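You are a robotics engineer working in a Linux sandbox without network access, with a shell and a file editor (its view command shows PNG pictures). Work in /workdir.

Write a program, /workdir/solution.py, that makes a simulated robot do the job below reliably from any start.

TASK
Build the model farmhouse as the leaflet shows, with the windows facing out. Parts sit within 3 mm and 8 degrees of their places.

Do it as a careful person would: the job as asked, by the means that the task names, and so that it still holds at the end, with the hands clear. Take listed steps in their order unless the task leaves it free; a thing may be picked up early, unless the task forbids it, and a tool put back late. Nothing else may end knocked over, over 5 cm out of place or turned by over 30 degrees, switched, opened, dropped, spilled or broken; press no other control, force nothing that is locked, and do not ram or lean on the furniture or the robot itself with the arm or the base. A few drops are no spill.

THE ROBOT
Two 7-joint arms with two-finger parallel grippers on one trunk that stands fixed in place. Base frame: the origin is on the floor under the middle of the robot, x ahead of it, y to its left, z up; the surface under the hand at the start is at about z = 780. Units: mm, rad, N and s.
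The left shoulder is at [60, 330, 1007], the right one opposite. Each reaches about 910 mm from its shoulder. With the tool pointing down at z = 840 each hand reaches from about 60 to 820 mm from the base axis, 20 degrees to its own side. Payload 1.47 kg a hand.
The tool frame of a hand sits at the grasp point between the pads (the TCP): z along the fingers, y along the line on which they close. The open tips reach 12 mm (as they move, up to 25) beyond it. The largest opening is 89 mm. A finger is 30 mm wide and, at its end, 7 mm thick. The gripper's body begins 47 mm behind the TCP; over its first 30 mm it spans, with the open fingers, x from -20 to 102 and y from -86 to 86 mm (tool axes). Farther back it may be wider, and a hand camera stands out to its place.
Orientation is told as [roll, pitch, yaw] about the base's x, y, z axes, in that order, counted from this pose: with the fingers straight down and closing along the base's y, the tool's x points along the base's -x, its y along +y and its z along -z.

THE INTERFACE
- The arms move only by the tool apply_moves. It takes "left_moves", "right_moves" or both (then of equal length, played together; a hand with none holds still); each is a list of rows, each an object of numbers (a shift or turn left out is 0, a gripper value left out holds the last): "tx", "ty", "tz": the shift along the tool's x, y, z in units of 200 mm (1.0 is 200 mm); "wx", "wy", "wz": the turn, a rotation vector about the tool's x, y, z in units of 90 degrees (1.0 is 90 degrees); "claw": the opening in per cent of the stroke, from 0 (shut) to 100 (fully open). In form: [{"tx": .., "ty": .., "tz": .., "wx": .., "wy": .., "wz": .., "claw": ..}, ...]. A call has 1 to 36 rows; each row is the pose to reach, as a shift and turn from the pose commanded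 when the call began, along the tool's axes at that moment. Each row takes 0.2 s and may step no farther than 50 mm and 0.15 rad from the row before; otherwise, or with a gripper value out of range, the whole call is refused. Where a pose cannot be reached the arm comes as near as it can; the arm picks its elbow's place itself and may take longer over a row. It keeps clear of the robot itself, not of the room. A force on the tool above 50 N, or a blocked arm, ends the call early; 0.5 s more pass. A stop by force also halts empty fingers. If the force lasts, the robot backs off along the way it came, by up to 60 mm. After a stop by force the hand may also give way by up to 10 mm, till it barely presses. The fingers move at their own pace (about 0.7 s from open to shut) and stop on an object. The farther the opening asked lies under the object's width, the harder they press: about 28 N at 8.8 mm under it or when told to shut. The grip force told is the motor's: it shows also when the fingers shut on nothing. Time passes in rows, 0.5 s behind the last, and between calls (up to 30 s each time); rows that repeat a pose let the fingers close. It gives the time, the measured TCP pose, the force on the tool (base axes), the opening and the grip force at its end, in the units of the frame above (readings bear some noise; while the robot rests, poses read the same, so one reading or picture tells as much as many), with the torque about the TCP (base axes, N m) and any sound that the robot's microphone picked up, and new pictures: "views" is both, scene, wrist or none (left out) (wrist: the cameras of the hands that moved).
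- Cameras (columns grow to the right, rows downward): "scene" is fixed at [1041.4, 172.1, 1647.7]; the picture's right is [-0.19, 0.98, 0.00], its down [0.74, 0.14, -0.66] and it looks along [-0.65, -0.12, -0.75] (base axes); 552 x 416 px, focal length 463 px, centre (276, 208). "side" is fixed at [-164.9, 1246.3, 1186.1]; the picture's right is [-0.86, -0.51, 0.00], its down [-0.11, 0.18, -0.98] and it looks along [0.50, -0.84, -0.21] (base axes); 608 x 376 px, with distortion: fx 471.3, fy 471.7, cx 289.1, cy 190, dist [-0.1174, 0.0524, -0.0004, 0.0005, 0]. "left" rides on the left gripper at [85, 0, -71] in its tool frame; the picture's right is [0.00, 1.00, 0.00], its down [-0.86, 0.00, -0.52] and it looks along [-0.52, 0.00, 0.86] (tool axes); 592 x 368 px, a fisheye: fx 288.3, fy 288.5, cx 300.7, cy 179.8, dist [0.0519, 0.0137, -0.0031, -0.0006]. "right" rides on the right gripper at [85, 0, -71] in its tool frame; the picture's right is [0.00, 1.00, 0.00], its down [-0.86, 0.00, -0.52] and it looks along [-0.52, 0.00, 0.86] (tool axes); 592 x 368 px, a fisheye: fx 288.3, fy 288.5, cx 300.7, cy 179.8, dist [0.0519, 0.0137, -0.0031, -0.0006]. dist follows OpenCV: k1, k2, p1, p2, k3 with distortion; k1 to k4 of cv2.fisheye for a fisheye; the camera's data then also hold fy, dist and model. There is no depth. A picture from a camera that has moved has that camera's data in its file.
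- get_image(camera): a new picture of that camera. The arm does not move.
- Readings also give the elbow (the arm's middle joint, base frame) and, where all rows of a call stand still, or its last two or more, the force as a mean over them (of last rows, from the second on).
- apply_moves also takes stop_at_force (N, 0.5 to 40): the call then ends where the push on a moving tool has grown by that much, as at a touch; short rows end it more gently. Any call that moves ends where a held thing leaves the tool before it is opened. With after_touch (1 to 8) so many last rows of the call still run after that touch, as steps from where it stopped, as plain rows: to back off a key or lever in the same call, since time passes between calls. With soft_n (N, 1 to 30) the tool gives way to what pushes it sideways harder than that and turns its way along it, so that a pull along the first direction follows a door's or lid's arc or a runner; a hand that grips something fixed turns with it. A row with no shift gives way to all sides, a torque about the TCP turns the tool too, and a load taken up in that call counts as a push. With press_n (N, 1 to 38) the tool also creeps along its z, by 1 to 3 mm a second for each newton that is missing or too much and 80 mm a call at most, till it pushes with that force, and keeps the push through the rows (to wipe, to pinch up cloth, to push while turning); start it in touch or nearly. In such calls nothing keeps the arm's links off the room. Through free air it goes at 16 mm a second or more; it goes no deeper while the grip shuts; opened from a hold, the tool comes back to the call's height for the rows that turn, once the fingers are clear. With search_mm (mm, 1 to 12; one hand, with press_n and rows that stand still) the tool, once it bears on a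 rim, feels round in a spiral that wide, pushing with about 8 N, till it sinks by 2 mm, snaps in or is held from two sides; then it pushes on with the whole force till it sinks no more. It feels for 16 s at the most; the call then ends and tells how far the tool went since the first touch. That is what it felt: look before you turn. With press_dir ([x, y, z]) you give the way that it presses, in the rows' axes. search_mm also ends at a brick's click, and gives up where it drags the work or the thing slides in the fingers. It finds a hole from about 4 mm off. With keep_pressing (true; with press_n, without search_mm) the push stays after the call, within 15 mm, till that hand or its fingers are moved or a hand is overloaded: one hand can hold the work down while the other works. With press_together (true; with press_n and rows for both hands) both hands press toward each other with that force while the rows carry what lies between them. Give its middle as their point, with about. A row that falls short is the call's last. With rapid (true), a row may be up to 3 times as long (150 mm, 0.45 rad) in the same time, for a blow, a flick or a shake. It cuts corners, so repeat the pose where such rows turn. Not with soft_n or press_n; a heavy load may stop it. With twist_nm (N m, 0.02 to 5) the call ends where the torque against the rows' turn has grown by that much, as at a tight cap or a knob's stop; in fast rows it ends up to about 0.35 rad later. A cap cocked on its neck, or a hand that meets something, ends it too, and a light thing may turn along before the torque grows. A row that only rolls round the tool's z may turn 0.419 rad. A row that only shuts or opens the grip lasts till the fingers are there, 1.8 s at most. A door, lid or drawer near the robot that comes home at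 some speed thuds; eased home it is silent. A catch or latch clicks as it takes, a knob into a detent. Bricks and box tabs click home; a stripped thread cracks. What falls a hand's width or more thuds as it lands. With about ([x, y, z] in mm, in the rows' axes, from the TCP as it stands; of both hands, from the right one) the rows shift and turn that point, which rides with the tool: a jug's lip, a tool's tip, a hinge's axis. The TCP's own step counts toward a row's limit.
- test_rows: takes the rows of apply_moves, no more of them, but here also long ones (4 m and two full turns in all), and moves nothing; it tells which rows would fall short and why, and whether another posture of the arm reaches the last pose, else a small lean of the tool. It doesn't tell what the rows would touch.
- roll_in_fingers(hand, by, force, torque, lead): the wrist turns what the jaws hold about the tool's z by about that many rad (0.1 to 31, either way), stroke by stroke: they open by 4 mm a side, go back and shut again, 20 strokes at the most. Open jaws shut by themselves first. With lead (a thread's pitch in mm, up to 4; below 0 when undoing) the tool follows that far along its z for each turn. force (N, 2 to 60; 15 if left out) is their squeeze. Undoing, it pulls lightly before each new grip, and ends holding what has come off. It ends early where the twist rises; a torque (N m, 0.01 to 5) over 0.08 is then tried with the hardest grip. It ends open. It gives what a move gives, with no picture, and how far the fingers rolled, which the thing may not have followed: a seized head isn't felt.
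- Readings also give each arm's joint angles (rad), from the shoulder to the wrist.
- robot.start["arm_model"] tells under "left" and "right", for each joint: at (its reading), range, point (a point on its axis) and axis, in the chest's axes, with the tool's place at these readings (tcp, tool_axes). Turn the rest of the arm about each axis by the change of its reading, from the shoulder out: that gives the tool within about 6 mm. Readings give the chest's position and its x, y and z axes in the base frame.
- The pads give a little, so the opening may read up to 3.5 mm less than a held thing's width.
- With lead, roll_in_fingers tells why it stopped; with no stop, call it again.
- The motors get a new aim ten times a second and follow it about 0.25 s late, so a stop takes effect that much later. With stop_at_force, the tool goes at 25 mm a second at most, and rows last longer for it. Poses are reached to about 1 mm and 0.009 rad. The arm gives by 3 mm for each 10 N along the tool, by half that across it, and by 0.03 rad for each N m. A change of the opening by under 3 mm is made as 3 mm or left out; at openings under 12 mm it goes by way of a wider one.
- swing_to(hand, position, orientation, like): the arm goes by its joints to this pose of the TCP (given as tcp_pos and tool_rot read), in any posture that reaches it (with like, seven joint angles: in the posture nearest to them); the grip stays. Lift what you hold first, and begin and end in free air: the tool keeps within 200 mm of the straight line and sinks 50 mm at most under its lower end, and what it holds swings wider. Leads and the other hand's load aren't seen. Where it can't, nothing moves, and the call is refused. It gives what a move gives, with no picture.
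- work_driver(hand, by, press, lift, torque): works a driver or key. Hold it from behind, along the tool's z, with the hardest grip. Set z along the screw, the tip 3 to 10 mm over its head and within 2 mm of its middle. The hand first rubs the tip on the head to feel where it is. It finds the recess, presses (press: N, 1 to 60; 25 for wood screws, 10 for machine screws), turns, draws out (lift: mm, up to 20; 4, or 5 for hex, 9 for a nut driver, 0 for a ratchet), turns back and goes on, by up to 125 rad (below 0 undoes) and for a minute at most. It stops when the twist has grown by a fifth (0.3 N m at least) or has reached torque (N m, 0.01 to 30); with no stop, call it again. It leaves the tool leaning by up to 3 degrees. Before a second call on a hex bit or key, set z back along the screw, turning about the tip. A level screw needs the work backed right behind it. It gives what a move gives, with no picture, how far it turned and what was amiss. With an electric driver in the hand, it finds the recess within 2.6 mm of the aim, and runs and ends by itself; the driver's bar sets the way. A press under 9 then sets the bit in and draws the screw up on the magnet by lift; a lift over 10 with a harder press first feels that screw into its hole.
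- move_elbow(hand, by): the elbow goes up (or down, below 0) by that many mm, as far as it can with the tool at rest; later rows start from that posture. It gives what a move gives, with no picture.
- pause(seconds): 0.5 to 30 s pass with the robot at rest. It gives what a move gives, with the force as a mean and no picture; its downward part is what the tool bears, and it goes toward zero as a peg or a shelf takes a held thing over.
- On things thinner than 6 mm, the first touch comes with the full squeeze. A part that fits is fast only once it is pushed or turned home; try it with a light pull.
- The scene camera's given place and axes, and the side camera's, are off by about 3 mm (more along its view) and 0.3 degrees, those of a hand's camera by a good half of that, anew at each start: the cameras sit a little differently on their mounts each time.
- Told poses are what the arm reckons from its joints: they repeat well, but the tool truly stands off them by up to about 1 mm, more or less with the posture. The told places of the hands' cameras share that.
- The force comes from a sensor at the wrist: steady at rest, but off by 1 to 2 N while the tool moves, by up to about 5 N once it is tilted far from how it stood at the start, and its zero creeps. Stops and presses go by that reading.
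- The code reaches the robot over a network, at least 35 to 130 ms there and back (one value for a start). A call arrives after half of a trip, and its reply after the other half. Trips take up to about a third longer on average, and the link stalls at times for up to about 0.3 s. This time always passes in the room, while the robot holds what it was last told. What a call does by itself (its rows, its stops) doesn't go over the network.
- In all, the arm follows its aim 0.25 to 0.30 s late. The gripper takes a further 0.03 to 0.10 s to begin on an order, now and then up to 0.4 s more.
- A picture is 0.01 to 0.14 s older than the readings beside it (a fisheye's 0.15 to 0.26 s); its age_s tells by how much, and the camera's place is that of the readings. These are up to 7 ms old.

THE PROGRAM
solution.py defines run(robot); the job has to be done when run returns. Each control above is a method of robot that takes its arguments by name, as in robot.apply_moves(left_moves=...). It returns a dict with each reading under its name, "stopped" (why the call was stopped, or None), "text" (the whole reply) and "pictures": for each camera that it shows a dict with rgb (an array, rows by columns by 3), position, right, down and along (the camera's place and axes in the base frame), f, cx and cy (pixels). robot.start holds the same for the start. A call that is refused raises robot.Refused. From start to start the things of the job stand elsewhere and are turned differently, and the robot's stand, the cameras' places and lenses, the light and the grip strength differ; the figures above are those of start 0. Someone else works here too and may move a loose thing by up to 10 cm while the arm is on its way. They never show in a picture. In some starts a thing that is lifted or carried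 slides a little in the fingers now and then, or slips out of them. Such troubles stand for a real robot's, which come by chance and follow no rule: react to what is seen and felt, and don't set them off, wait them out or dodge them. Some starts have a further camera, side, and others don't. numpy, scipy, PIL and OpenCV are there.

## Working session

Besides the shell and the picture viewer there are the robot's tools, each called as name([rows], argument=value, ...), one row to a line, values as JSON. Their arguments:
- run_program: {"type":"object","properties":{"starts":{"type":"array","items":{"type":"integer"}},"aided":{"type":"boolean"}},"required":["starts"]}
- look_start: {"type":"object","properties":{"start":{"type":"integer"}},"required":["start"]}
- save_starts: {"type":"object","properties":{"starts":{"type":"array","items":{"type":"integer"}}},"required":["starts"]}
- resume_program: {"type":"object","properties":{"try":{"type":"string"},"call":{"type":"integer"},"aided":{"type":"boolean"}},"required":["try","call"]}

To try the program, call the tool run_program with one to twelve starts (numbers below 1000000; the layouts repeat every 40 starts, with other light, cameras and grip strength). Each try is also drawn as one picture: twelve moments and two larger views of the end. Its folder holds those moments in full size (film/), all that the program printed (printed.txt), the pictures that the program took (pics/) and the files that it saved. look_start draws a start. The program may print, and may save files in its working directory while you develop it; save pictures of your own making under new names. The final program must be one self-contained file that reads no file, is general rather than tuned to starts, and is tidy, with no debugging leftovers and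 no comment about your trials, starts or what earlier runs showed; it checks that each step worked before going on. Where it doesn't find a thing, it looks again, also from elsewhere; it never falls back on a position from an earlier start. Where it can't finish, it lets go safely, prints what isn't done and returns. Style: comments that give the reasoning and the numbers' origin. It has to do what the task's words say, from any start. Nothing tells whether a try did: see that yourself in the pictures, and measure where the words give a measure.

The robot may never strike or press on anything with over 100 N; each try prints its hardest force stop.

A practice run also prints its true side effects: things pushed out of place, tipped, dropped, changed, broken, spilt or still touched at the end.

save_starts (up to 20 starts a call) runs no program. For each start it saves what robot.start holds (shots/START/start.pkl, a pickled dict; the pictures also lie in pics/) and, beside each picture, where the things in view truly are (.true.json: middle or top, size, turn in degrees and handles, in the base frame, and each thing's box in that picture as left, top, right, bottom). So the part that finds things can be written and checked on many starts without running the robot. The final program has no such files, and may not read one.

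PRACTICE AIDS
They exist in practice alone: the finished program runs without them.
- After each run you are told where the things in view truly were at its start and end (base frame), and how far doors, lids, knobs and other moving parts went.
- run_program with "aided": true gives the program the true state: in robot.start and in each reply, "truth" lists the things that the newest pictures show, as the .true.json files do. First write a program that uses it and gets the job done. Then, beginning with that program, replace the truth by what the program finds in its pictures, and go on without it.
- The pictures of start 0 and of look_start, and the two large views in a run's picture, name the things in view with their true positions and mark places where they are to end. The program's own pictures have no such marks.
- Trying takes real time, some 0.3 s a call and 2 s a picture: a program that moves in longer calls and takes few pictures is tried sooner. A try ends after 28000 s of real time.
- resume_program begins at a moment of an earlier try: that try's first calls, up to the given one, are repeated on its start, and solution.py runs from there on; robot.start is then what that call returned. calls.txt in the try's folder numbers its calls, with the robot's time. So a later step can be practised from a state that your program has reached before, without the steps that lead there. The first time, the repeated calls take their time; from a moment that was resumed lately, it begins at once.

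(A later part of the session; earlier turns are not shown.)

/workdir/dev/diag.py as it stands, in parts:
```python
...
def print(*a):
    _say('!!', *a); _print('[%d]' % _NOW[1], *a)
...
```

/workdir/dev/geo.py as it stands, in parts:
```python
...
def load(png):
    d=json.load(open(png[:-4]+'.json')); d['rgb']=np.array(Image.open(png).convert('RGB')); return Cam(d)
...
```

```bash
cd /workdir && cat src/f_find.py; cat dev/diag.py dev/summ.py dev/lg.py dev/toffer.py
```

```text
# ----------------------------------------------------------------------------------------------
# Finding parts in the pictures.
# ----------------------------------------------------------------------------------------------
SEEN, FOUND, SURE = 0.22, 0.3, 0.45


def likeness(tones, paint, level=1.0):
    """0 to 1. Upright faces (level 0) are darker, and light and shade leave brightness a weak clue."""
    bright, warm, yellow = PAINTS[paint]
    misfit = (((tones[..., 0] - bright + 0.75 * (1 - level)) / 0.5) ** 2 + ((tones[..., 2] - yellow) / 0.12) ** 2
              + ((tones[..., 1] - warm) / (0.3 if paint == 'red' else 0.1)) ** 2)
    return np.exp(-misfit / 2)


def facing_tones(shape, T, view, others, chosen):
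    """The tones at those of the chosen face samples that the picture shows, and which they are."""
    points, normals = apply(T, shape.face + 0.3 * shape.face_normal), shape.face_normal @ T[:3, :3].T
    shown = chosen & (dot(unit(view.eye - points), normals) > 0.3)
    shown[shown] = view.sees(points[shown], [(shape, T), *others])
    return (sample(view.tones, view.project(points[shown])[:, None])[:, 0] if shown.any() else np.zeros((0, 3))), shown


def agreement(shape, T, views, others):
    """How well the pictures bear out the shape at T, from 0 to 1. It takes the paint, and edges both
    along and across it, so that the table's rim is no beam. What is hardly seen scores low."""
    sparse = np.isin(shape.face_paint, list(PAINTS)) & (np.arange(len(shape.face)) % 4 == 0)
    found, asked, paints = np.zeros(3), np.zeros(3), [np.zeros(min(sparse.sum() // 40, 8) + 2)]
    # Upright edges are short and faint, and those at the foot are lost in shadow.
    height = shape.edge @ T[2, :3]
    worth = np.where(np.abs(shape.edge_way @ T[2, :3]) > 0.7, 0.02, np.where(height < height.min() + 2, 0.3, 1))
    for view in views:
        visible = visible_edges(shape, T, view, others)
        if len(visible[0]):
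            _, _, offset, weight, wanted = match_edges(shape, T, view, visible, 2)
            direction = np.abs(shape.edge_way[visible[0]]).argmax(1)
            found += np.bincount(direction, worth[visible[0]] * np.minimum(weight / 0.7, wanted) * np.exp(-(offset / 1.4) ** 2), 3)
            asked += np.bincount(direction, worth[visible[0]] * wanted, 3)
        tones, shown = facing_tones(shape, T, view, others, sparse)
        level = np.maximum(shape.face_normal[shown] @ T[2, :3], 0)
        for paint in set(shape.face_paint[shown]):
            own = shape.face_paint[shown] == paint
            paints.append(likeness(tones[own], paint, level[own]))
    edges = np.exp(np.average(np.log((found + 0.3) / (asked + 1.5)), weights=np.sqrt(asked) + 1e-6))
    return edges * np.sqrt(np.concatenate(paints).mean())


def views_of(shape, T, views, most=5):
    """The pictures that show the shape at T nearest and most fully."""
    points = apply(T, shape.face[::len(shape.face) // 16])
    worth = {view: view.sees(points).mean() / np.linalg.norm(view.eye - points.mean(0)) for view in views}
    return sorted(filter(worth.get, views), key=worth.get, reverse=True)[:most]


def near(point, solids, reach=110):
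    return [(solid, T) for solid, T in solids if np.linalg.norm(apply(T, solid.middle) - point) < solid.radius + reach]


def overlap(shape, T, solids):
    """The share of the shape that would lie inside other things."""
    inner = apply(T, (shape.face - 1.7 * shape.face_normal)[::5])
    inside = np.zeros(len(inner), bool)
    for solid, at in near(inner.mean(0), solids, shape.radius):
        inside |= solid.gaps(apply(inv(at), inner)).min(1) < 0
    return inside.mean()


class Layers:
    """The pictures thrown onto level planes and averaged there. An edge or a paint that is really
    at a plane's height falls on the same cell from all pictures; all else is smeared."""
    CELL, STEP, WAYS, RIM = 2.0, 4.5, 8, 64

    def __init__(self, views, low, high):
        self.views, self.low = views, np.asarray(low[:2]) - self.RIM * self.CELL
        self.shape = tuple((((np.asarray(high[:2]) - low[:2]) / self.CELL + 2 * self.RIM) // 8 * 8 + 8).astype(int))
        self.layers, self.open = {}, []
        for view in views:
            rays = grid(*[np.linspace(-2, 2, 201)] * 2, 1).reshape(-1, 3)
            points = apply(view.pose, 400 * unit(rays))
            hidden = view.project(points[~view.sees(points, border=-1000)])
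            mask = np.full(view.size[::-1], 1, np.float32)
            for u, v in hidden[((hidden > -8) & (hidden < view.size + 8)).all(1)].round().astype(int):
                cv2.circle(mask, (u, v), 8, 0, -1)
            self.open.append(cv2.copyMakeBorder(mask[4:-4, 4:-4], 4, 4, 4, 4, cv2.BORDER_CONSTANT, value=0))

    def layer(self, k):
        """For the k-th plane above the table: the edges' strength in each direction, and each paint."""
        if k not in self.layers:
            total = np.zeros((self.WAYS + len(PAINTS), *self.shape), np.float32)
            count = np.full(self.shape, 0.15, np.float32)
            for view, unhidden in zip(self.views, self.open):
                # Only the cells within 300 mm of the camera are sharp enough. Their pixels vary smoothly.
                first = np.clip((view.eye[:2] - 300 - self.low) / self.CELL // 8 * 8, 0, self.shape).astype(int)
                last = np.minimum(first + 304, self.shape)
                if (last <= first).any():
                    continue
                coarse = grid(*(low + self.CELL * (np.arange(a, b, 4) + 1.5) for low, a, b in zip(self.low, first, last)),
                              TABLE_Z + k * self.STEP)[:, :, 0]
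                known = np.dstack([view.project(coarse), np.clip(3 * unit(view.eye - coarse)[..., 2] - 1.6, 0, 1)])
                fine = cv2.resize(known.astype(np.float32), None, fx=4, fy=4, interpolation=cv2.INTER_LINEAR)
                tones, weight = sample(view.tones, fine[..., :2]), sample(unhidden, fine[..., :2]) * fine[..., 2]
                slopes = [cv2.Scharr(tones * np.float32([1, 1.5, 1.5]), cv2.CV_32F, n, 1 - n, scale=1 / 32) for n in (0, 1)]
                xx, xy, yy = (cv2.transform(slopes[i] * slopes[j], np.ones((1, 3))) for i, j in ((0, 0), (0, 1), (1, 1)))
                size = np.sqrt(np.hypot(xx - yy, 2 * xy))
                strength, cos, sin = weight * size / (size + 0.08), (xx - yy) / (size ** 2 + 1e-9), 2 * xy / (size ** 2 + 1e-9)
                window = np.s_[first[0]:last[0], first[1]:last[1]]
                for n, angle in enumerate(np.arange(self.WAYS) * 2 * np.pi / self.WAYS):
                    total[n][window] += strength * np.maximum(3 * (cos * float(np.cos(angle)) + sin * float(np.sin(angle))) - 2, 0)
                planes = np.moveaxis(np.ascontiguousarray(np.moveaxis(tones, -1, 0)), 0, -1)
                for n, paint in enumerate(PAINTS, self.WAYS):
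                    total[n][window] += weight * likeness(planes, paint, 0.8)
                count[window] += weight
            self.layers[k] = (255 * total / count).astype(np.int16)
        return self.layers[k]

    def cells(self):
        """The points that are searched."""
        return grid(*(low + self.CELL * np.arange(self.RIM, n - self.RIM) for low, n in zip(self.low, self.shape)), 0)[:, :, 0]

    def mean(self, points, channels, height):
        total = np.zeros(np.subtract(self.shape, 2 * self.RIM), np.int16)
        cells = np.round(points[:, :2] / self.CELL).astype(int) + self.RIM
        for (i, j), k, channel in zip(cells, np.round((points[:, 2] + height - TABLE_Z) / self.STEP).astype(int), channels):
            total += self.layer(k)[channel, i:i + total.shape[0], j:j + total.shape[1]]
        return total.astype(np.float32) / (255 * max(len(points), 1))

    def search(self, kind, rests, supports):
        """Poses at which the kind's edges and paints, as seen from above, turn up; the best first.
        supports maps the heights on which it might lie to the cells where it might."""
        shape, cells, found = kind.sought, self.cells(), []
        for rest in rests:
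            rest = lying(shape, rest)
            edges, ways, faces, paints = template(shape, rest)
            lengthwise = np.abs(ways % 180 - 90) < 45
            period = min([360, *(abs(heading(same[:3, 0])) for same in (rest @ twin @ inv(rest) for twin in kind.twins[1:])
                                 if same[2, 2] > 0.99)])
            yaws = np.linspace(0, period, int(np.ceil(period * shape.radius / 270)), endpoint=False)
            for height, allowed in supports.items():
                best, best_yaw = np.zeros(allowed.shape, np.float32), np.zeros(allowed.shape)
                for yaw in yaws:
                    way = np.round((ways + yaw) / 180 * self.WAYS).astype(int) % self.WAYS
                    score = self.mean(apply(turn(Z, yaw), faces), self.WAYS + paints, height)
                    for group in (lengthwise, ~lengthwise):
                        score *= self.mean(apply(turn(Z, yaw), edges[group]), way[group], height)
                    best_yaw[score > best] = yaw
                    np.maximum(best, score, out=best)
                best *= allowed
                peaks = np.argwhere((best == cv2.dilate(best, np.ones((7, 7)))) & (best > 0.015))
                found += [(best[i, j], shift(*cells[i, j, :2], height) @ turn(Z, best_yaw[i, j]) @ rest) for i, j in peaks]
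        return sorted(found, key=lambda item: -item[0])


def lying(shape, rest):
    """The pose in which the shape, turned by rest, lies on the origin."""
    middle = apply(rest, shape.middle)
    return shift(-middle[0], -middle[1], -apply(rest, shape.corners)[:, 2].min()) @ rest


def template(shape, T):
    """A few dozen points of edges (with the heading across each) and of faces (with their paints)
    that show from above when the shape is at T."""
    def spread(keep, most):
        return np.flatnonzero(keep)[np.linspace(0, keep.sum() - 1, min(most, keep.sum())).astype(int)]

    above, up = apply(inv(T), [0, 0, 5000]), T[2, :3]
    rise = shape.edge_normals @ up
    edges = spread((rise > 0.3).any(1) & (shape.edge_sharp | (rise < 0.1).any(1)) & (np.abs(shape.edge_way @ up) < 0.6)
                   & ~shape.hides(above, shape.edge + 0.5 * shape.edge_out), 56)
    faces = spread((shape.face_normal @ up > 0.3) & np.isin(shape.face_paint, list(PAINTS))
                   & ~shape.hides(above, shape.face + 0.5 * shape.face_normal), 24)
    return (apply(T, shape.edge[edges]), heading(shape.edge_way[edges] @ T[:3, :3].T) + 90,
            apply(T, shape.face[faces]), np.array([list(PAINTS).index(paint) for paint in shape.face_paint[faces]]))


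def refine(kind, T, views, solids, spread=(4, 4, 3, 8, 8, 8), reaches=(6, 4, 3, 2, 2)):
    """The part fitted to the pictures from T on, and how well it then agrees with them."""
    views, others = views_of(kind.shape, T, views), near(apply(T, kind.shape.middle), solids)
    T = fit([(kind.shape, UPRIGHT)], T, views, others, np.array(spread), reaches)
    return agreement(kind.shape, T, views, others), T


def detect(scene, layers, kind, wanted, last_places, fallen):
    """The poses of up to so many parts of this kind. One that has fallen may lie or lean on other things."""
    views, solids, tried = layers.views, scene.solids(), []
    # A part that was left in the house may seem to reach a little into it.
    fitted = [item for item in (refine(kind, T, views, solids) for T in last_places) if overlap(kind.shape, item[1], solids) < 0.4]
    rests = [*kind.rests, *(propped(kind) if fallen else ())]
    for _, T in layers.search(kind, rests, supports(scene, layers.cells(), kind, fallen)):
        sure = len(tried) >= 3 + 2 * wanted + 10 * fallen and len(best_apart(kind, fitted, SURE)) >= wanted
        if sure or len(tried) >= 12 + 5 * wanted + 30 * fallen:
            break
        repeated = any(np.linalg.norm(T[:3, 3] - U[:3, 3]) < 12 and apart(kind.twin_near(T, U), U)[1] < 20 - 8 * fallen for U in tried)
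        if not repeated and overlap(kind.shape, T, solids) < 0.1:
            tried.append(T)
            score, T = refine(kind, T, views, solids)
            # A part that has slid off the rim leans, which the level template does not.
            if 0.25 * SURE < score < SURE:
                score, T = max((score, T), *(refine(kind, U, views, solids) for U in leanings(kind, tried[-1])), key=first)
            if overlap(kind.shape, T, solids) < 0.1:
                fitted.append((score, T))
    return [right_way_up(kind, T, views, solids)[1] for T in best_apart(kind, fitted, FOUND)[:wanted]]


def propped(kind):
    """The ways in which a part may lie with one end raised on something."""
    ways = []
    for rest in kind.rests:
        size = np.ptp(apply(rest, kind.shape.corners), axis=0)
        for axis, length in ((Y, size[0]), (X, size[1])):
            for angle in (14, -14, 28, -28, 42, -42) if length > 60 else ():
                T = turn(axis, angle) @ rest
                if all(((T @ kind.twins)[:, 2, :3] @ U[2, :3]).max() < 0.999 for U in ways):
                    ways.append(T)
    return ways


def right_way_up(kind, T, views, solids, spread=(3, 3, 3, 5, 5, 5)):
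    """Of the ways in which the part fills the same space as at T, the one that suits the pictures best, with its score."""
    middle, size, tried = shift(*kind.shape.middle), kind.shape.high - kind.shape.low, []
    for R in sorted(Rotation.create_group('O').as_matrix(), key=lambda R: -np.trace(R)):
        U = T @ middle @ np.block([[R, np.zeros((3, 1))], [np.zeros(3), 1]]) @ inv(middle)
        lies = kind.rest_angle(U) < kind.rest_angle(T) + 10
        if lies and np.abs(np.abs(R) @ size - size).max() < 3.5 and all(kind.misfit(U, other)[1] > 45 for other in tried):
            tried.append(U)
    fitted = [refine(kind, U, views, solids, spread) for U in tried]
    # Parts are laid out upright, so another way up has to score clearly better.
    score, T = max(fitted, key=lambda item: item[0] * (1 if kind.is_upright(item[1]) else 0.8))
    return score, kind.settled(T)


def has_windows(T, views, others):
    """Whether the -y side of the long beam at T has windows; None if no picture shows that side.
    Their red over green lies about 0.35 under that of the larch beside them."""
    shape, differences = WINDOW.shape, []
    side = (shape.face_normal[:, 1] < -0.9) & (np.abs(shape.face[:, 2]) < 5)
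    panes, wood = side & (shape.face_paint == 'window'), side & (np.abs(np.abs(shape.face[:, 0]) - 19) > 8)
    for view in views_of(shape, T, views, 8):
        on_panes, on_wood = (facing_tones(shape, T, view, others, chosen)[0] for chosen in (panes, wood))
        if len(on_panes) > 0.4 * panes.sum() and len(on_wood) > 20 and np.linalg.norm(view.eye - T[:3, 3]) < 380:
            differences.append(np.median(on_wood[:, 1]) - np.median(on_panes[:, 1]))
    return np.median(differences) > 0.16 if differences else None


def first(items):
    return items[0]


def leanings(kind, T):
    middle, along = apply(T, kind.shape.middle), T[:3, np.argmax(kind.shape.high - kind.shape.low)]
    return [about(middle, turn(axis, s * angle)) @ T for axis, angle in ((along, 25), (np.cross(along, Z), 8)) for s in BOTH]


def best_apart(kind, fitted, least):
    """The fitted poses that score enough, the best first, without those that lie in a better one."""
    kept = []
    for score, T in sorted(fitted, key=lambda item: -item[0]):
        if score > least and overlap(kind.shape, T, [(kind.shape, U) for U in kept]) < 0.1:
            kept.append(T)
    return kept


def supports(scene, cells, kind, fallen):
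    """For each height at which a part's lowest point might be, the cells at which its middle might."""
    on_board = (scene.ground(cells) == MAT_Z).astype(np.uint8)
    # The table ends 25 mm before the board, and nothing lies behind the leaflet.
    x, y = np.moveaxis(apply(inv(scene.board), cells)[..., :2], -1, 0)
    free = (x > BOARD.low[0] - 25) & ~((x > LEAFLET_PLACE[0, 3]) & (np.abs(y - LEAFLET_PLACE[1, 3]) < LEAFLET.high[1]))
    low, high = free & (cv2.erode(on_board, np.ones((5, 5))) == 0), free & (cv2.dilate(on_board, np.ones((21, 21))) > 0)
    found = {TABLE_Z: low, (TABLE_Z + MAT_Z) / 2: low & high, MAT_Z: high}
    if fallen:
        points = np.vstack([np.zeros((0, 3)), *(surface(part.kind.shape, part.pose) for part in scene.parts)])
        index = np.round((points[:, :2] - cells[0, 0, :2]) / Layers.CELL).astype(int)
        inside, tops = ((index >= 0) & (index < free.shape)).all(1), np.zeros(free.shape)
        np.maximum.at(tops, tuple(index[inside].T), points[inside, 2])
        tops = ndimage.maximum_filter(tops, 15)
        found.update({height: free & (tops > height - 3) for height in np.arange(MAT_Z + Layers.STEP, tops.max() + 3, Layers.STEP)})
    return found


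# ---- practice diagnostics (never part of the final file) ----
import pickle, time, sys, traceback
_LOG = []; _PECKS = []; _T0 = time.time(); _NOW = [0.0, 0]
_F = open('diag.txt', 'w')
_print = print
def _say(*a): _print('[%4.0f|%3d]' % tuple(_NOW), *a, flush=True, file=_F)
def print(*a):
    _say('!!', *a); _print('[%d]' % _NOW[1], *a)
def _r(v, n=1): return ' '.join('%.*f' % (n, x) for x in np.ravel(v))
def _d(A, B):
    s = difference(A, B); return _r(s[:3]) + ' / ' + _r(np.degrees(s[3:]))
def _wrap(name, before=None, after=None, owner=None):
    space = globals() if owner is None else None
    f = space[name] if space else getattr(owner, name)
    def g(*a, **k):
        c = before(*a, **k) if before else None
        r = f(*a, **k)
        if after: after(c, r, *a, **k)
        return r
    if space: space[name] = g
    else: setattr(owner, name, g)
_SC = [0]; _B = [None]; _GOAL = [None]
_wrap('agreement', after=lambda c, r, *a, **k: _SC.__setitem__(0, r))
_wrap('__init__', after=lambda c, r, self, robot: _B.__setitem__(0, self), owner=Builder)
_conf = confirm
def confirm(scene, part, view, *a):
    P = part.pose; _keep(view, 'confirm', part)
    try: _conf(scene, part, view, *a)
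    finally: _say('  confirm', part.kind.name, '%.2f' % _SC[0], _d(part.pose @ shift(*part.kind.shape.middle), P @ shift(*part.kind.shape.middle)))
_sl = see_load
def see_load(arm):
    G = arm.grip; _keep(arm.view, 'load', arm.load)
    try: return _sl(arm)
    finally: _say('  load %.2f' % agreement(arm.load.kind.shape, arm.load.pose, [arm.view], []), _d(arm.grip @ shift(*arm.load.kind.shape.middle), G @ shift(*arm.load.kind.shape.middle)), 'gap', arm.gap)
def _before_track(self, parent, view):
    _keep(view, 'track', self.house); return self.house.pose, self.house.pose @ self.places[parent]
_wrap('track', before=_before_track, after=lambda c, r, self, parent, view: _say('  track %.2f' % _SC[0], _d(self.house.pose, c[0]), *(() if parent is BASE else ('parent', _d(r, self.house.pose @ self.places[parent])))), owner=Builder)
def _keep(view, what, part):
    scene = _B[0].scene
    _LOG.append(dict(call=_NOW[1], what=what, pic=view._pic, pose=view.pose, cast=view.cast, hand=[(view._gap, T) for _, T in view.blockers], board=scene.board, step=20 - len(_B[0].wanted),
                     parts=[(p.kind.name, p.pose, p.kind.shape.pieces if p.kind.name in ('house', 'hand') else None) for p in scene.parts], index=scene.parts.index(part) if part in scene.parts else None,
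                     lost=[(p.kind.name, p.pose, p.kind.shape.pieces if p.kind.name == 'house' else None) for p in scene.lost]))
def _after_read(c, r, self, reply):
    if self.view:
        p = reply['pictures'][self.name]; self.view._gap = self.gap
        self.view._pic = {**{k: p[k] for k in ('f', 'fy', 'cx', 'cy', 'dist')}, 'rgb': cv2.imencode('.png', np.asarray(p['rgb']))[1]}
_wrap('read', after=_after_read, owner=Arm)
_wrap('release_gap', before=lambda scene, arm, goal: _GOAL.__setitem__(0, goal))
_IN = [False]
_ins = insert
def insert(*a):
    _IN[0] = True
    try: return _ins(*a)
    finally: _IN[0] = False
def _after_lower(c, r, arm, T, *a):
    if _IN[0]:
        aim = _GOAL[0] @ inv(arm.grip); off = difference(arm.pose, aim)
        _PECKS.append(dict(kind=arm.load.kind.name, step=20 - len(_B[0].wanted), arm=arm.name, height=r, aim=aim, pose=arm.pose, goal=_GOAL[0], house=_B[0].house.pose, text=_LAST[0], force=arm.force))
        _say('  peck %.1f' % r, 'tool-xy', _r(off[:2] @ np.array([unit(aim[:2, 0]), unit(aim[:2, 1])]).T), 'yaw', _r(np.degrees(off[5])), (_LAST[0] or '-')[11:17])
    else: _say('  lower %.1f' % r, 'off', _d(arm.pose, raised(T, r)), 'F', _r(arm.force), (_LAST[0] or '-')[:17])
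_wrap('lower', after=_after_lower)
def _plan(p):
    T = p.part.pose @ p.tool @ p.lean; U = p.goal @ p.tool
    return '%s %s at %s cost %.1f gap %.0f tilt %.0f/%.0f lean %.0f tip %s -> %s' % (p.arm.name, p.part.kind.name, _r(p.part.middle, 0), p.cost, p.gap, angle_of(-T[2, 2]), angle_of(-U[2, 2]), apart(p.lean, UPRIGHT)[1], _r(apply(p.tool, [0, 0, tip_of(p.width)]), 0), _r(p.goal[:3, 3], 0))
_wrap('grasp', before=lambda scene, plan, *a: _say('GRASP', _plan(plan), 'real %.0f' % (time.time() - _T0)))
_wrap('find', before=lambda self, views, *a, **k: [_keep(v, 'find', None) for v in views], after=lambda c, r, self, views, *a, **k: _say('FIND', len(views), 'views; missing', [k.name for k in self.missing()]), owner=Builder)
_wrap('fit_in', after=lambda c, r, self, plan, parent, place: _say('PLACED', plan.part.kind.name, 'seen off by', _d(inv(self.house.pose) @ plan.part.kind.twin_near(plan.part.pose, self.house.pose @ self.places[plan.part.kind]), self.places[plan.part.kind]), 'house', _r(self.house.pose[:3, 3]), _r(heading(self.house.pose[:3, 0]))), owner=Builder)
_wrap('hand_over', before=lambda self, part: _say('HANDOVER?', part.kind.name), owner=Builder)
_wrap('ease', before=lambda self, part, goals: _say('EASE', part.kind.name, _r(part.middle, 0), 'up', _r(part.pose[2, :3], 2)), owner=Builder)
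_cs = is_seated
def is_seated(scene, part, goal, view):
    _keep(view, 'seat', part); _LOG[-1]['goal'] = goal
    r = _cs(scene, part, goal, view)
    c = part.kind.shape.corners; d = apply(part.pose, c) - apply(goal, c)
    _say('  seat' if r else '!! seat', part.kind.name, '%.2f' % agreement(part.kind.shape, part.pose, [view], scene.solids(part)), 'max %.1f z %.1f..%.1f' % (np.linalg.norm(d, axis=1).max(), d[:, 2].min(), d[:, 2].max()), 'slant %.0f' % angle_of(unit(view.eye - part.middle)[2]))
    return r
_dt = detect
def detect(scene, layers, kind, wanted, last, fallen):
    t = time.process_time(); r = _dt(scene, layers, kind, wanted, last, fallen)
    if last: _say('DETECT', kind.name, 'cpu %.0f' % (time.process_time() - t), *['%.2f at %s up %s' % (refine(kind, T, layers.views, scene.solids())[0], _r(apply(T, kind.shape.middle), 0), _r(T[2, :3], 2)) for T in r])
    return r
import os
_START = int(os.getcwd().split('start')[-1]) if 'start' in os.getcwd() else -1
_fr = feel_rim
def feel_rim(arm, T, inward):
    _IN[0] = False
    try: U = _fr(arm, T, inward)
    finally: _IN[0] = True
    _say('  rim %.1f' % (U[2, 3] - T[2, 3])); return U
_wrap('straighten', before=lambda arm, T: (arm.pose, _NOW[1]), after=lambda c, r, arm, T: _say('  straight', _NOW[1] - c[1], _d(c[0], T), '->', _d(arm.pose, T), 'F', _r(arm.force)))
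_DROP = set(range(20)) if _START >= 1000 else set()
_RNG = np.random.default_rng(max(_START, 0))
_fi = Builder.fit_in
def _fit_in(self, plan, parent, place):
    step = 20 - len(self.wanted); arm = plan.arm
    if step in _DROP and _RNG.random() < 0.5:
        _DROP.remove(step)
        poses = self.scene.route(arm, stand_off(arm, plan.goal @ inv(arm.grip)), arm.gap)
        if poses is not None:
            arm.follow(poses[:max(1, int(len(poses) * _RNG.uniform(0.4, 1.05)))])
            _say('!! FORCED DROP', plan.part.kind.name, _r(plan.part.middle, 0), 'house', _r(self.house.middle, 0))
            arm.set_gap(arm.width + 6); arm.set_gap(arm.width - 6)
            raise Trouble('dropped')
    return _fi(self, plan, parent, place)
Builder.fit_in = _fit_in
_LAST = [None]
_run = run
def run(robot):
    for name in ('apply_moves', 'test_rows', 'swing_to', 'pause', 'move_elbow'):
        def g(_f=getattr(robot, name), _n=name, **k):
            r = _f(**k); _NOW[1] += 1
            if 'time_s' in r: _NOW[0] = r['time_s']
            if _n == 'apply_moves':
                _LAST[0] = r['stopped']
                if r['stopped'] and 'stop_at_force' not in k: _say('  STOPPED', r['stopped'])
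            if _n == 'test_rows' and 'every row is in reach' not in r['text']: _say('  test_rows:', r['text'][:230].replace('\n', ' '))
            return r
        setattr(robot, name, g)
    try: _run(robot)
    except Exception:
        _say('CRASH', traceback.format_exc()); raise
    finally:
        _say('END real %.0f cpu %.0f' % (time.time() - _T0, time.process_time())); pickle.dump(_LOG, open('log.pkl', 'wb')); pickle.dump(_PECKS, open('pecks.pkl', 'wb'))
import sys,glob,re
# summ.py RUN [starts]: one line per run + anomalies
for d in sorted(glob.glob(f'/workdir/runs/{sys.argv[1]}_start*'),key=lambda d:int(d.split('start')[1])):
    s=d.split('start')[1]
    if len(sys.argv)>2 and s not in sys.argv[2:]: continue
    L=open(d+'/diag.txt').read().splitlines(); out=[]; pecks=[]; notes=[]; g=0; seats=[]
    for l in L:
        b=l[l.find(']')+2:].strip()
        if b.startswith('peck'): pecks.append(float(b.split()[1]))
        elif b.startswith('GRASP'): g+=1
        elif b.startswith('PLACED'):
            out.append(b.split()[1][:2]+('%.1f'%pecks[-1] if pecks else '')+('x%d'%len(pecks) if len(pecks)>1 else '')+('g%d'%g if g>1 else '')); pecks=[]; g=0
        elif b.startswith(('!!','STOPPED','CRASH','EASE','END','DETECT')) or b.startswith('FIND') and not b.endswith('[]'): notes.append(l[:150])
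        elif b.startswith('seat'):
            v=b.split(); m=float(v[v.index('max')+1]); seats.append(m)
            if m>2.3: notes.append(l)
        elif b.startswith('load'):
            v=[abs(float(x)) for x in re.findall(r'-?\d+\.\d+',b)]
            if max(v[1:4])>2.5 or max(v[4:7])>2.5 or v[0]<0.25: notes.append(l)
    print(f'== {s}: {len(out)} placed:',' '.join(out))
    for l in (notes if len(notes)<int(__import__('os').environ.get('N',14)) else notes[:10]+['...']+notes[-3:]): print('   ',l)
import sys; sys.path.insert(0,'/workdir/dev')
from lib import *
KINDS={k.name:k for k in KIT+[WINDOW]}
class Entry:
    def __init__(s,e):
        s.__dict__.update(e); s.e=e
    def view(s):
        p=dict(s.pic); p['rgb']=cv2.imdecode(p['rgb'],1)
        return View(p,s.pose,[(hand_in_view(round(g)),T) for g,T in s.hand],s.cast)
    def scene(s):
        sc=Scene(s.board); sc.parts=[Part(KINDS[n] if pcs is None else Kind(n,pcs,spins(1),spacing=3.0),T) for n,T,pcs in s.parts]; return sc
    @property
    def part(s): return s.scene.parts[s.index]
    @property
    def name(s): return s.parts[s.index][0] if s.index is not None else None
    @property
    def tool(s): return s.hand[0][1]
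def load_log(run):
    return [Entry(e) for e in pickle.load(open(glob.glob(f'/workdir/runs/{run}/log.pkl')[0],'rb'))]
if __name__=='__main__':
    # lg.py run call[,call..] [half] [scale]
    L=load_log(sys.argv[1]); half=int(sys.argv[3]) if len(sys.argv)>3 else 110; sc=float(sys.argv[4]) if len(sys.argv)>4 else 2; ims=[]; labels=[]
    for c in map(int,sys.argv[2].split(',')):
        e=[e for e in L if e.call==c][0]; v=e.view
        if half: ims.append(overlay(v,[(e.part.kind.shape,e.part.pose)] if len(sys.argv)>5 else [],e.scene.solids(e.part),centre=e.part.middle,half=(half,half),sc=sc))
        else: ims.append(Image.fromarray(v.rgb).rotate(180))
        labels.append(f'{c} {e.what} {e.name}')
    sheet(ims,'/tmp/a.png',min(len(ims),max(1,1400//ims[0].width)),labels)
import sys; sys.path.insert(0,'/workdir/dev')
from lg import *
def arms_of(s):
    class R: start=pickle.load(open(f'/workdir/shots/{s}/start.pkl','rb'))
    return [Arm(R,h) for h in('left','right')]
def builder_of(s,e):
    class R: start=pickle.load(open(f'/workdir/shots/{s}/start.pkl','rb'))
    b=Builder(R); b.scene=e.scene; b.house=[p for p in b.scene.parts if p.kind.name in('house','base')][0]; return b
if __name__=='__main__':
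  for s,call in ((1,0),(2,0)):
    L=load_log(f'015_start{s}'); e=[e for e in L if e.what=='seat'][-1]; b=builder_of(s,e); sc=b.scene
    part=[p for p in sc.parts if not p.kind.is_upright(p.pose)][0]
    goals=b.spot_poses(part,UPRIGHT,4); print(s,part.kind.name,len(goals))
    for giver in b.arms:
        taker=b.other(giver)
        ps=list(itertools.islice(pickups(sc,giver,part),16)); print(giver.name,len(ps))
        for spin in spins(2):
            tool = shift(400, 0, 1000) @ turn(X, -45 * giver.side) @ spin @ DOWN
            print('  z',tool[:3,2].round(2),'x',tool[:3,0].round(2),'strain',giver.strain(tool),[np.round(v) for v in giver.posture(tool)[:3]],'room',sc.room(giver,tool,25,sc.obstacles(part)))
        for p in ps[:6]: print('   ',round(p.cost,2),p.tool[:3,3].round(),p.tool[:3,2].round(2),p.tool[:3,1].round(2))
```

```bash
cd /workdir && grep -n -B22 -A14 "other arm" runs/017_start24/diag.txt | cut -c1-230 | head -80; sed -n 480,492p runs/017_start24/calls.txt | cut -c1-250
```

```text
10-[ 141| 65]   track 0.56 0.2 0.2 -0.2 / 0.0 0.1 -0.1
11-[ 146| 67]   peck 0.5 tool-xy 0.2 -0.2 yaw 0.1 row 15
12-[ 146| 67]   straight 0 0.2 -0.2 -0.5 / 0.1 -0.4 0.1 -> 0.2 -0.2 -0.5 / 0.1 -0.4 0.1 F 0.1 -0.2 0.6
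13-[ 151| 72]   track 0.66 -0.3 -0.1 -0.1 / 0.1 -0.0 -0.0
14-[ 151| 72]   seat trough 0.36 max 1.4 z 0.6..0.9 slant 45
15-[ 151| 72] PLACED trough seen off by 1.0 0.2 0.7 / -0.3 -0.2 0.3 house 414.7 -1.1 791.0 -90.1
16-[ 151| 72] GRASP left balcony at 280 -236 800 cost 0.5 gap 80 tilt 0/0 lean 0 tip 0 0 9 -> 356 -1 839 real 255
17-[ 155| 74]   confirm balcony 0.42 -1.0 -0.9 2.2 / -0.1 -0.1 -0.1
18-[ 160| 76]   lower 0.2 off 0.5 0.2 0.0 / 0.1 -0.3 -0.4 F 0.1 -0.1 0.3 -
19-[ 166| 80]   confirm house 0.65 0.2 0.6 0.1 / -0.1 -0.0 0.2
20-[ 166| 80]   load 0.40 -0.1 -0.0 0.3 / 0.3 -0.1 -0.2 gap 71.8
21-[ 166| 80]   track 0.65 0.0 -0.0 0.0 / -0.0 -0.0 -0.0
22-[ 168| 81]   load 0.41 0.1 0.0 0.0 / 0.1 0.4 0.0 gap 71.8
23-[ 168| 81]   track 0.60 0.0 -0.1 0.1 / -0.0 0.1 0.0
24-[ 173| 83]   peck -0.0 tool-xy -0.0 0.9 yaw -0.2 row 16
25-[ 176| 86]   straight 3 0.1 0.9 -0.5 / 0.1 0.1 -0.2 -> -0.3 -0.5 0.8 / -0.2 -0.3 0.3 F 0.1 0.2 0.2
26-[ 181| 91]   track 0.59 -0.1 0.1 -0.4 / -0.0 0.0 -0.1
27-[ 181| 91]   seat balcony 0.47 max 1.5 z 0.8..1.1 slant 45
28-[ 181| 91] PLACED balcony seen off by 0.7 -0.5 1.0 / 0.7 0.0 0.1 house 414.8 -0.6 790.8 -90.0
29-[ 185| 93] GRASP right long beam at 312 311 798 cost 2.1 gap 22 tilt 15/15 lean 0 tip 0 0 -0 -> 379 -0 848 real 290
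30-[ 190| 95]   confirm long beam 0.37 0.0 1.0 -0.2 / -0.1 -0.2 -0.0
31-[ 194| 97]   lower -0.4 off 0.1 -0.3 0.0 / -0.3 -0.1 -0.3 F -0.2 0.4 -0.1 -
32:[ 197|100]   test_rows: right hand would fall short: row 1, 2, 3, 4 (row 1: the arm would meet the other arm; short by 20.0 mm and 0.0 rad; another posture of the arm reaches the last pose)
33:[ 197|101]   test_rows: right hand would fall short: row 1, 2, 3, 4, 5 (row 1: the arm would meet the other arm; short by 36.0 mm and 0.0 rad; another posture of the arm reaches the last pose)
34:[ 197|102]   test_rows: right hand would fall short: row 1, 2, 3, 4, 5, 6, 7, 8 (row 1: the arm would meet the other arm; short by 36.0 mm and 0.0 rad; another posture of the arm reaches the last pose)
35-[ 202|104]   confirm house 0.65 -0.1 1.1 -1.1 / 0.2 0.2 -0.1
36-[ 202|104]   load 0.44 0.5 -0.1 -1.0 / -0.0 0.2 -0.1 gap 14.1
37-[ 202|104]   track 0.65 -0.0 0.0 -0.0 / 0.0 0.0 -0.0
38-[ 204|105]   load 0.44 -0.1 0.0 0.1 / -0.0 -0.1 0.0 gap 14.1
39-[ 204|105]   track 0.67 0.2 0.3 0.1 / -0.0 -0.3 0.2
40-[ 208|107]   lower 9.0 off 0.4 0.3 0.0 / -0.4 -0.0 0.1 F 0.1 -0.6 0.6 stopped in row 13
41-[ 210|108]   rim 0.0
42-[ 214|110]   peck 0.3 tool-xy -0.5 0.2 yaw -0.1 row 17
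43-[ 217|113]   straight 3 0.2 -0.5 -0.5 / 0.1 0.1 -0.1 -> -0.4 0.7 -0.5 / 0.0 0.2 -0.1 F -0.1 -0.8 0.6
44-[ 223|118]   track 0.62 -0.2 -0.6 0.1 / 0.1 0.0 -0.0
45-[ 223|118]   seat long beam 0.34 max 0.8 z -0.1..0.4 slant 44
46-[ 223|118] PLACED long beam seen off by -0.6 -0.1 0.2 / -0.0 0.2 0.2 house 414.5 0.4 789.8 -89.8
47-[ 223|118] GRASP right long beam at 312 352 798 cost 3.2 gap 22 tilt 15/15 lean 0 tip 1 0 -3 -> 450 0 847 real 345
48:[ 223|119]   test_rows: right hand would fall short: row 9 (row 9: the arm would meet the other arm; short by 45.0 mm and 0.052 rad; no clear posture reaches the last pose from here; it does with the tool turned by [0.244, 0.0,
49:[ 223|120]   test_rows: right hand would fall short: row 13 (row 13: the arm would meet the other arm; short by 32.0 mm and 0.0 rad; no clear posture reaches the last pose from here; it does with the tool turned by [0.244, 0.0,
50:[ 223|121]   test_rows: right hand would fall short: row 13, 14 (row 13: the arm would meet the other arm; short by 33.0 mm and 0.0 rad; no clear posture reaches the last pose from here; it does with the tool turned by [0.244, 
51:[ 223|122]   test_rows: right hand would fall short: row 12, 13, 14 (row 12: the arm would meet the other arm; short by 6.0 mm and 0.0 rad; no clear posture reaches the last pose from here; it does with the tool turned by [0.24
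52:[ 223|123]   test_rows: right hand would fall short: row 13, 14, 15, 16 (row 13: the arm would meet the other arm; short by 5.0 mm and 0.0 rad; no clear posture reaches the last pose from here; it does with the tool turned by [
53:[ 223|124]   test_rows: right hand would fall short: row 15, 16, 17, 18 (row 15: the arm would meet the other arm; short by 27.0 mm and 0.0 rad; no clear posture reaches the last pose from here; it does with the tool turned by 
54:[ 223|125]   test_rows: right hand would fall short: row 18, 19 (row 18: the arm would meet the other arm; short by 13.0 mm and 0.0 rad; no clear posture reaches the last pose from here; it does with the tool turned by [0.244, 
55:[ 223|126]   test_rows: right hand would fall short: row 18, 19 (row 18: the arm would meet the other arm; short by 23.0 mm and 0.0 rad; no clear posture reaches the last pose from here; it does with the tool turned by [0.244, 
56:[ 223|127]   test_rows: right hand would fall short: row 17, 18, 19, 20 (row 17: the arm would meet the other arm; short by 22.0 mm and 0.0 rad; no clear posture reaches the last pose from here; it does with the tool turned by 
57:[ 223|128]   test_rows: right hand would fall short: row 19, 20 (row 19: the arm would meet the other arm; short by 38.0 mm and 0.0 rad; no clear posture reaches the last pose from here; it does with the tool turned by [0.244, 
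58:[ 223|129]   test_rows: right hand would fall short: row 20, 21, 22 (row 20: the arm would meet the other arm; short by 14.0 mm and 0.0 rad; no clear posture reaches the last pose from here; it does with the tool turned by [0.2
59-[ 223|129] !! the right arm has no way to where it is needed
60-[ 227|131] GRASP left long beam at 312 393 797 cost 3.4 gap 22 tilt 15/15 lean 0 tip -1 0 -3 -> 450 0 847 real 354
61-[ 232|133]   confirm long beam 0.64 1.1 1.1 2.0 / -0.3 -0.0 0.1
62-[ 237|135]   lower -0.4 off -0.0 0.4 0.0 / 0.1 0.0 0.1 F 0.3 0.1 0.8 -
63-[ 244|139]   confirm house 0.57 0.8 -0.7 1.5 / -0.2 -0.2 -0.1
64-[ 244|139]   load 0.36 0.0 0.1 0.4 / 0.0 -0.3 -0.1 gap 14.1
65-[ 244|139]   track 0.57 0.0 -0.1 0.0 / -0.0 -0.0 -0.0
66-[ 246|140]   load 0.39 -0.1 0.0 0.5 / 0.0 0.1 -0.1 gap 14.1
67-[ 246|140]   track 0.57 0.1 -0.3 -0.0 / 0.1 0.1 -0.0
68-[ 251|142]   lower 7.5 off 0.6 -0.3 0.0 / 0.0 0.1 -0.3 F 0.1 0.0 0.6 stopped in row 14
69-[ 252|143]   rim -1.5
70-[ 257|145]   peck 0.7 tool-xy -0.2 -0.1 yaw 0.2 row 17
71-[ 257|145]   straight 0 0.1 0.2 -0.5 / -0.1 -0.3 0.2 -> 0.1 0.2 -0.5 / -0.1 -0.3 0.2 F 0.0 -0.4 0.9
72-[ 264|150]   track 0.60 -0.4 0.5 -0.4 / -0.0 -0.0 0.1
--
160-[ 500|269]   peck 0.5 tool-xy 0.9 -0.9 yaw 0.0 row 17
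161-[ 502|272]   straight 3 -0.9 -0.8 -0.5 / -0.1 0.0 0.0 -> 0.6 0.6 -0.2 / -0.2 -0.3 0.3 F -0.1 0.1 0.3
162-[ 508|277]   track 0.50 0.2 -0.0 0.9 / -0.0 0.3 0.1
163-[ 508|277]   seat short beam 0.62 max 0.5 z -0.1..0.1 slant 45
164-[ 508|277] PLACED short beam seen off by 0.1 0.3 0.0 / -0.1 -0.2 0.3 house 415.1 0.3 790.6 -90.0
165-[ 508|277] GRASP right short beam at 312 270 798 cost 0.3 gap 22 tilt 0/1 lean 0 tip 0 0 -7 -> 415 45 875 real 729
166-[ 512|279]   confirm short beam 0.66 -0.9 1.3 0.9 / 0.0 0.0 -0.0
167-[ 517|281]   lower -0.2 off -0.0 -0.3 0.0 / 0.0 -0.1 -0.0 F 0.2 0.3 0.2 -
168-[ 522|285]   confirm house 0.56 -0.5 0.5 -0.3 / -0.3 0.0 0.1
169-[ 522|285]   load 0.47 -0.2 -0.2 0.6 / 0.0 -0.2 -0.1 gap 14.1
170-[ 522|285]   track 0.56 -0.0 -0.0 0.0 / -0.0 -0.0 -0.0
171-[ 524|286]   load 0.49 0.0 -0.0 -0.0 / -0.0 0.1 0.2 gap 14.1
172-[ 524|286]   track 0.54 0.2 -0.1 -0.4 / 0.1 -0.1 0.1
173-[ 530|288]   lower 8.6 off -0.3 0.1 0.0 / -0.0 0.0 -0.1 F 0.1 0.4 0.8 stopped in row 15
174-[ 531|289]   rim -0.4
175-[ 535|291]   peck 3.4 tool-xy 0.5 0.2 yaw -0.3 row 13
480 877.9 s apply_moves
481 878.7 s apply_moves
482 879.8 s apply_moves
483 881.2 s apply_moves
484 882.2 s apply_moves
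485 882.3 s test_rows
486 885.3 s apply_moves
487 886.0 s test_rows
488 889.1 s apply_moves
489 889.3 s test_rows
490 890.9 s apply_moves
491 892.3 s apply_moves
492 895.5 s apply_moves
```

```bash
cd /workdir && grep -h "test_rows" runs/017_start*/diag.txt runs/016_start*/diag.txt | cut -c1-260 | sed 's/^\[[^]]*\]//' | sed -E 's/[0-9]+(\.[0-9]+)?/N/g' | sort | uniq -c | sort -rn | head -20; python - <<'E'
import pickle
s=pickle.load(open('/workdir/shots/1/start.pkl','rb'))
import json
print(json.dumps(s['arm_model'],default=lambda x:x.tolist())[:2500])
E
```

```text
      8    test_rows: right hand would fall short: row N, N (row N: the arm would meet the other arm; short by N mm and N rad; no clear posture reaches the last pose from here; it does with the tool turned by [N, N, N] rad about the ba
      6    test_rows: left hand would fall short: row N, N (row N: joint N at its end (N is at the shoulder); short by N mm and N rad; another posture of the arm reaches the last pose)
      6    test_rows: left hand would fall short: row N (row N: joint N at its end (N is at the shoulder); short by N mm and N rad; another posture of the arm reaches the last pose)
      4    test_rows: right hand would fall short: row N, N, N (row N: the arm would meet the other arm; short by N mm and N rad; no clear posture reaches the last pose from here; it does with the tool turned by [N, N, N] rad about th
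      4    test_rows: left hand would fall short: row N, N, N, N (row N: joint N at its end (N is at the shoulder); short by N mm and N rad; another posture of the arm reaches the last pose)
      3    test_rows: right hand would fall short: row N, N, N, N, N, N, N, N (row N: joint N at its end (N is at the shoulder); short by N mm and N rad; another posture of the arm reaches the last pose)
      3    test_rows: right hand would fall short: row N, N, N, N (row N: the arm would meet the other arm; short by N mm and N rad; no clear posture reaches the last pose from here; it does with the tool turned by [N, N, N] rad abou
      2    test_rows: right hand would fall short: row N, N, N, N, N, N, N, N, N, N (row N: joint N at its end (N is at the shoulder); short by N mm and N rad; another posture of the arm reaches the last pose)
      2    test_rows: right hand would fall short: row N, N, N, N, N, N (row N: joint N at its end (N is at the shoulder); short by N mm and N rad; another posture of the arm reaches the last pose)
      2    test_rows: right hand would fall short: row N (row N: the arm would meet the other arm; short by N mm and N rad; no clear posture reaches the last pose from here; it does with the tool turned by [N, N, N] rad about the base a
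      1    test_rows: right hand would fall short: row N, N, N, N, N, N, N, N, N, N, N, N, N (row N: joint N at its end (N is at the shoulder); short by N mm and N rad; another posture of the arm reaches the last pose)
      1    test_rows: right hand would fall short: row N, N, N, N, N, N, N, N (row N: the arm would meet the other arm; short by N mm and N rad; another posture of the arm reaches the last pose)
      1    test_rows: right hand would fall short: row N, N, N, N, N, N, N (row N: joint N at its end (N is at the shoulder); short by N mm and N rad; another posture of the arm reaches the last pose)
      1    test_rows: right hand would fall short: row N, N, N, N, N (row N: the arm would meet the other arm; short by N mm and N rad; another posture of the arm reaches the last pose)
      1    test_rows: right hand would fall short: row N, N, N, N (row N: the arm would meet the other arm; short by N mm and N rad; no clear posture reaches the last pose from here; it does with the tool turned by [N, N, N] rad about
      1    test_rows: right hand would fall short: row N, N, N, N (row N: the arm would meet the other arm; short by N mm and N rad; no clear posture reaches the last pose from here; it does with the tool turned by [N, N, N] rad abo
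      1    test_rows: right hand would fall short: row N, N, N, N (row N: the arm would meet the other arm; short by N mm and N rad; another posture of the arm reaches the last pose)
      1    test_rows: right hand would fall short: row N, N, N, N (row N: joint N at its end (N is at the shoulder); short by N mm and N rad; another posture of the arm reaches the last pose)
      1    test_rows: right hand would fall short: row N, N, N (row N: the arm would meet the other arm; short by N mm and N rad; no clear posture reaches the last pose from here; it does with the tool turned by [N, N, N] rad about the
      1    test_rows: right hand would fall short: row N, N (row N: the arm would meet the other arm; short by N mm and N rad; no clear posture reaches the last pose from here; it does with the tool turned by [N, N, N] rad about the bas
{"left": {"at": [0.92345, -0.1405, -0.39322, 1.91707, -0.05533, 1.35542, -2.59548], "range": [[-3.05433, 3.05433], [-2.02458, 2.05949], [-3.05433, 3.05433], [-0.05236, 3.15905], [-3.05433, 3.05433], [-1.65806, 3.10669], [-3.05433, 3.05433]], "point": [[60.0, 330.0, 0.0], [60.0, 330.0, 0.0], [35.2, 362.7, 290.1], [80.3, 336.6, 296.9], [382.6, 158.0, 299.1], [382.6, 158.0, 299.1], [447.6, 118.7, 202.0]], "axis": [[0.0, 0.0, -1.0], [0.7977, 0.6031, 0.0], [0.0845, -0.1117, -0.9901], [0.508, 0.8597, -0.0537], [-0.835, 0.5068, 0.2144], [0.5189, 0.8548, 0.0004], [0.0003, -0.0007, 1.0]], "slides": [false, false, false, false, false, false, false], "tcp": [447.5, 118.8, 52.2], "tool_axes": [[-1.0, -0.0006, 0.0003], [-0.0006, 1.0, 0.0007], [-0.0003, 0.0007, -1.0]]}, "right": {"at": [1.2692, -0.80617, -0.68993, 2.16246, -0.47909, 1.64881, -2.43142], "range": [[-3.05433, 3.05433], [-2.02458, 2.05949], [-3.05433, 3.05433], [-0.05236, 3.15905], [-3.05433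, 3.05433], [-1.65806, 3.10669], [-3.05433, 3.05433]], "point": [[60.0, -330.0, 0.0], [60.0, -330.0, 0.0], [-2.8, -531.9, 202.8], [37.4, -515.0, 232.1], [315.6, -322.7, 326.6], [315.6, -322.7, 326.6], [373.1, -273.3, 229.4]], "axis": [[0.0, 0.0, 1.0], [-0.9548, 0.2971, 0.0], [-0.2144, -0.689, 0.6923], [-0.6055, 0.6499, 0.4593], [0.7557, 0.6505, 0.0757], [-0.6524, 0.7579, -0.0004], [-0.0013, -0.0017, -1.0]], "slides": [false, false, false, false, false, false, false], "tcp": [372.9, -273.5, 79.6], "tool_axes": [[-1.0, -0.0005, 0.0014], [-0.0005, 1.0, -0.0017], [-0.0013, -0.0017, -1.0]]}}
```

```bash
cd /workdir && grep -n -B16 -A10 "STOPPED" runs/017_start24/diag.txt | cut -c1-200 | head -60; ls runs/017_start24 runs/017_start24/film; grep -h "joint [0-9] at" runs/01[67]_start*/diag.txt | sed -E 's/.*(joint [0-9]).*/\1/' | sort | uniq -c
```

```text
277-[ 846|466] GRASP left gable at 265 -375 809 cost 1.1 gap 22 tilt 15/15 lean 0 tip -1 0 10 -> 379 0 893 real 1131
278-[ 853|468]   confirm gable 0.66 -0.1 -0.6 2.0 / -0.1 0.1 -0.1
279-[ 858|470]   lower -0.0 off 0.2 0.1 0.0 / 0.1 0.1 -0.4 F 0.3 0.0 1.1 -
280-[ 864|474]   confirm house 0.44 -0.1 -1.1 -0.8 / 0.0 -0.1 -0.0
281-[ 864|474]   load 0.57 0.0 -0.0 -0.3 / -0.0 0.3 -0.1 gap 14.1
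282-[ 864|474]   track 0.44 -0.0 -0.1 -0.2 / -0.0 0.0 -0.0
283-[ 867|475]   load 0.54 -0.0 -0.0 0.0 / -0.1 0.0 -0.0 gap 14.1
284-[ 867|475]   track 0.45 0.0 -0.2 0.2 / -0.0 -0.1 0.1
285-[ 872|477]   lower 8.5 off 0.7 0.3 0.0 / 0.1 0.1 0.1 F 0.2 0.0 1.6 stopped in row 13
286-[ 873|478]   rim -0.5
287-[ 878|480]   peck 0.6 tool-xy 0.6 -0.7 yaw 0.0 row 18
288-[ 879|481]   straight 1 0.7 -0.6 -0.5 / -0.1 -0.2 0.0 -> -0.2 0.2 -0.5 / 0.1 0.3 0.0 F 0.4 -0.1 1.7
289-[ 885|486]   track 0.41 0.0 0.3 -0.3 / 0.2 0.0 0.1
290-[ 885|486]   seat gable 0.40 max 0.8 z -0.0..0.5 slant 45
291-[ 885|486] PLACED gable seen off by -0.2 0.2 0.3 / 1.3 -0.1 0.1 house 415.2 -0.7 790.2 -89.8
292-[ 885|486] GRASP left gable at 312 -375 810 cost 1.7 gap 22 tilt 15/15 lean 0 tip 13 0 5 -> 451 -1 892 real 1179
293:[ 889|488]   STOPPED stopped in row 13 (right hand): the force on the tool passed its limit at 60 N (the readings are from after the stop) (hand on the other arm); the commanded pose is now the me
294-[ 889|488] !! the left arm was stopped on its way (stopped in row 13 (right hand): the force on the tool passed its limit at 60 N (the readings are from after the stop) (hand on the other arm); th
295-[ 889|488] GRASP left gable at 312 -375 810 cost 1.6 gap 22 tilt 15/15 lean 0 tip 13 0 5 -> 451 -1 892 real 1183
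296-[ 891|490]   confirm gable 0.63 -1.6 -0.0 -0.4 / -0.4 0.7 -0.2
297-[ 896|492]   lower 0.6 off -0.8 -0.4 0.0 / -0.3 -0.0 0.2 F 0.2 -0.3 0.8 -
298-[ 902|496]   confirm house 0.43 0.1 -0.4 -0.3 / 0.0 -0.2 -0.0
299-[ 902|496]   load 0.56 -0.2 0.0 1.5 / 0.4 -0.3 -0.2 gap 14.1
300-[ 902|496]   track 0.43 0.0 -0.0 -0.2 / -0.0 -0.1 0.0
301-[ 904|497]   load 0.53 -0.0 0.0 0.0 / 0.1 0.1 -0.0 gap 14.1
302-[ 904|497]   track 0.41 -0.4 0.7 -0.2 / 0.1 0.2 -0.0
303-[ 910|499]   lower 8.0 off 0.6 -0.8 -0.0 / -0.1 0.1 -0.2 F 0.3 0.3 1.6 stopped in row 14
runs/017_start24:
calls.txt
diag.txt
film
film.png
log.pkl
pecks.pkl
pics
printed.txt
solution.py

runs/017_start24/film:
00_0s.png
01_44s.png
02_97s.png
03_142s.png
04_202s.png
05_284s.png
06_351s.png
07_485s.png
08_673s.png
09_878s.png
10_977s.png
11_1099s.png
     34 joint 1
```

```bash
cd /workdir && for f in runs/01[67]_start*/diag.txt; do awk -v f=$f '/GRASP/{g=$0} /joint 1 at/{ if(g!=last){print f, substr(g,1,130); last=g; n=0}; n++; if(n==1) print "     ", substr($0,1,90)} /no way to/{print "   NOWAY"}' $f; done | cut -c1-190
```

```text
runs/016_start1/diag.txt [ 788|431] GRASP right roof at 506 -488 819 cost 1.1 gap 24 tilt 15/15 lean 0 tip 0 2 34 -> 461 -142 901 real 1001
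      [ 819|446]   test_rows: left hand would fall short: row 5, 6, 7, 8, 9, 10, 11, 12, 13, 14,
runs/017_start1015/diag.txt [ 121| 54] GRASP left trough at 326 -127 797 cost 1.0 gap 54 tilt 15/15 lean 0 tip 5 0 12 -> 295 120 807 real 211
      [ 121| 55]   test_rows: left hand would fall short: row 6, 7, 8, 9 (row 6: joint 1 at its 
   NOWAY
   NOWAY
   NOWAY
runs/017_start3/diag.txt [ 490|252] GRASP left window beam at 721 286 798 cost 1.6 gap 23 tilt 15/15 lean 0 tip -22 -1 -4 -> 563 -204 798 real 673
      [ 501|259]   test_rows: left hand would fall short: row 14 (row 14: joint 1 at its end (1 
runs/017_start5/diag.txt [ 840|406] GRASP right turret at 413 67 811 cost 0.6 gap 28 tilt 15/15 lean 0 tip 2 -3 3 -> 498 -80 948 real 1160
      [ 840|407]   test_rows: right hand would fall short: row 4, 5, 6, 7, 8, 9 (row 4: joint 1 
   NOWAY
   NOWAY
   NOWAY
   NOWAY
runs/017_start5/diag.txt [ 929|458] GRASP right chimney at 576 -162 806 cost 1.2 gap 27 tilt 0/0 lean 0 tip -4 0 21 -> 539 -7 929 real 1269
      [ 997|492]   test_rows: right hand would fall short: row 5, 6, 7, 8, 9, 10, 11 (row 5: joi
```

```bash
cd /workdir && rm -f /tmp/a.png && python - <<'E'
from PIL import Image
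import glob
ims=[Image.open(p) for p in ['start0/pics/000_scene.png','start0/pics/000_side.png','runs/017_start24/film/09_878s.png']]
W=sum(i.width for i in ims[:2]); im=Image.new('RGB',(W,416+ims[2].height))
im.paste(ims[0],(0,0)); im.paste(ims[1],(552,0)); im.paste(ims[2],(0,416)); im.save('/tmp/a.png')
E
```

```text
(no output)
```

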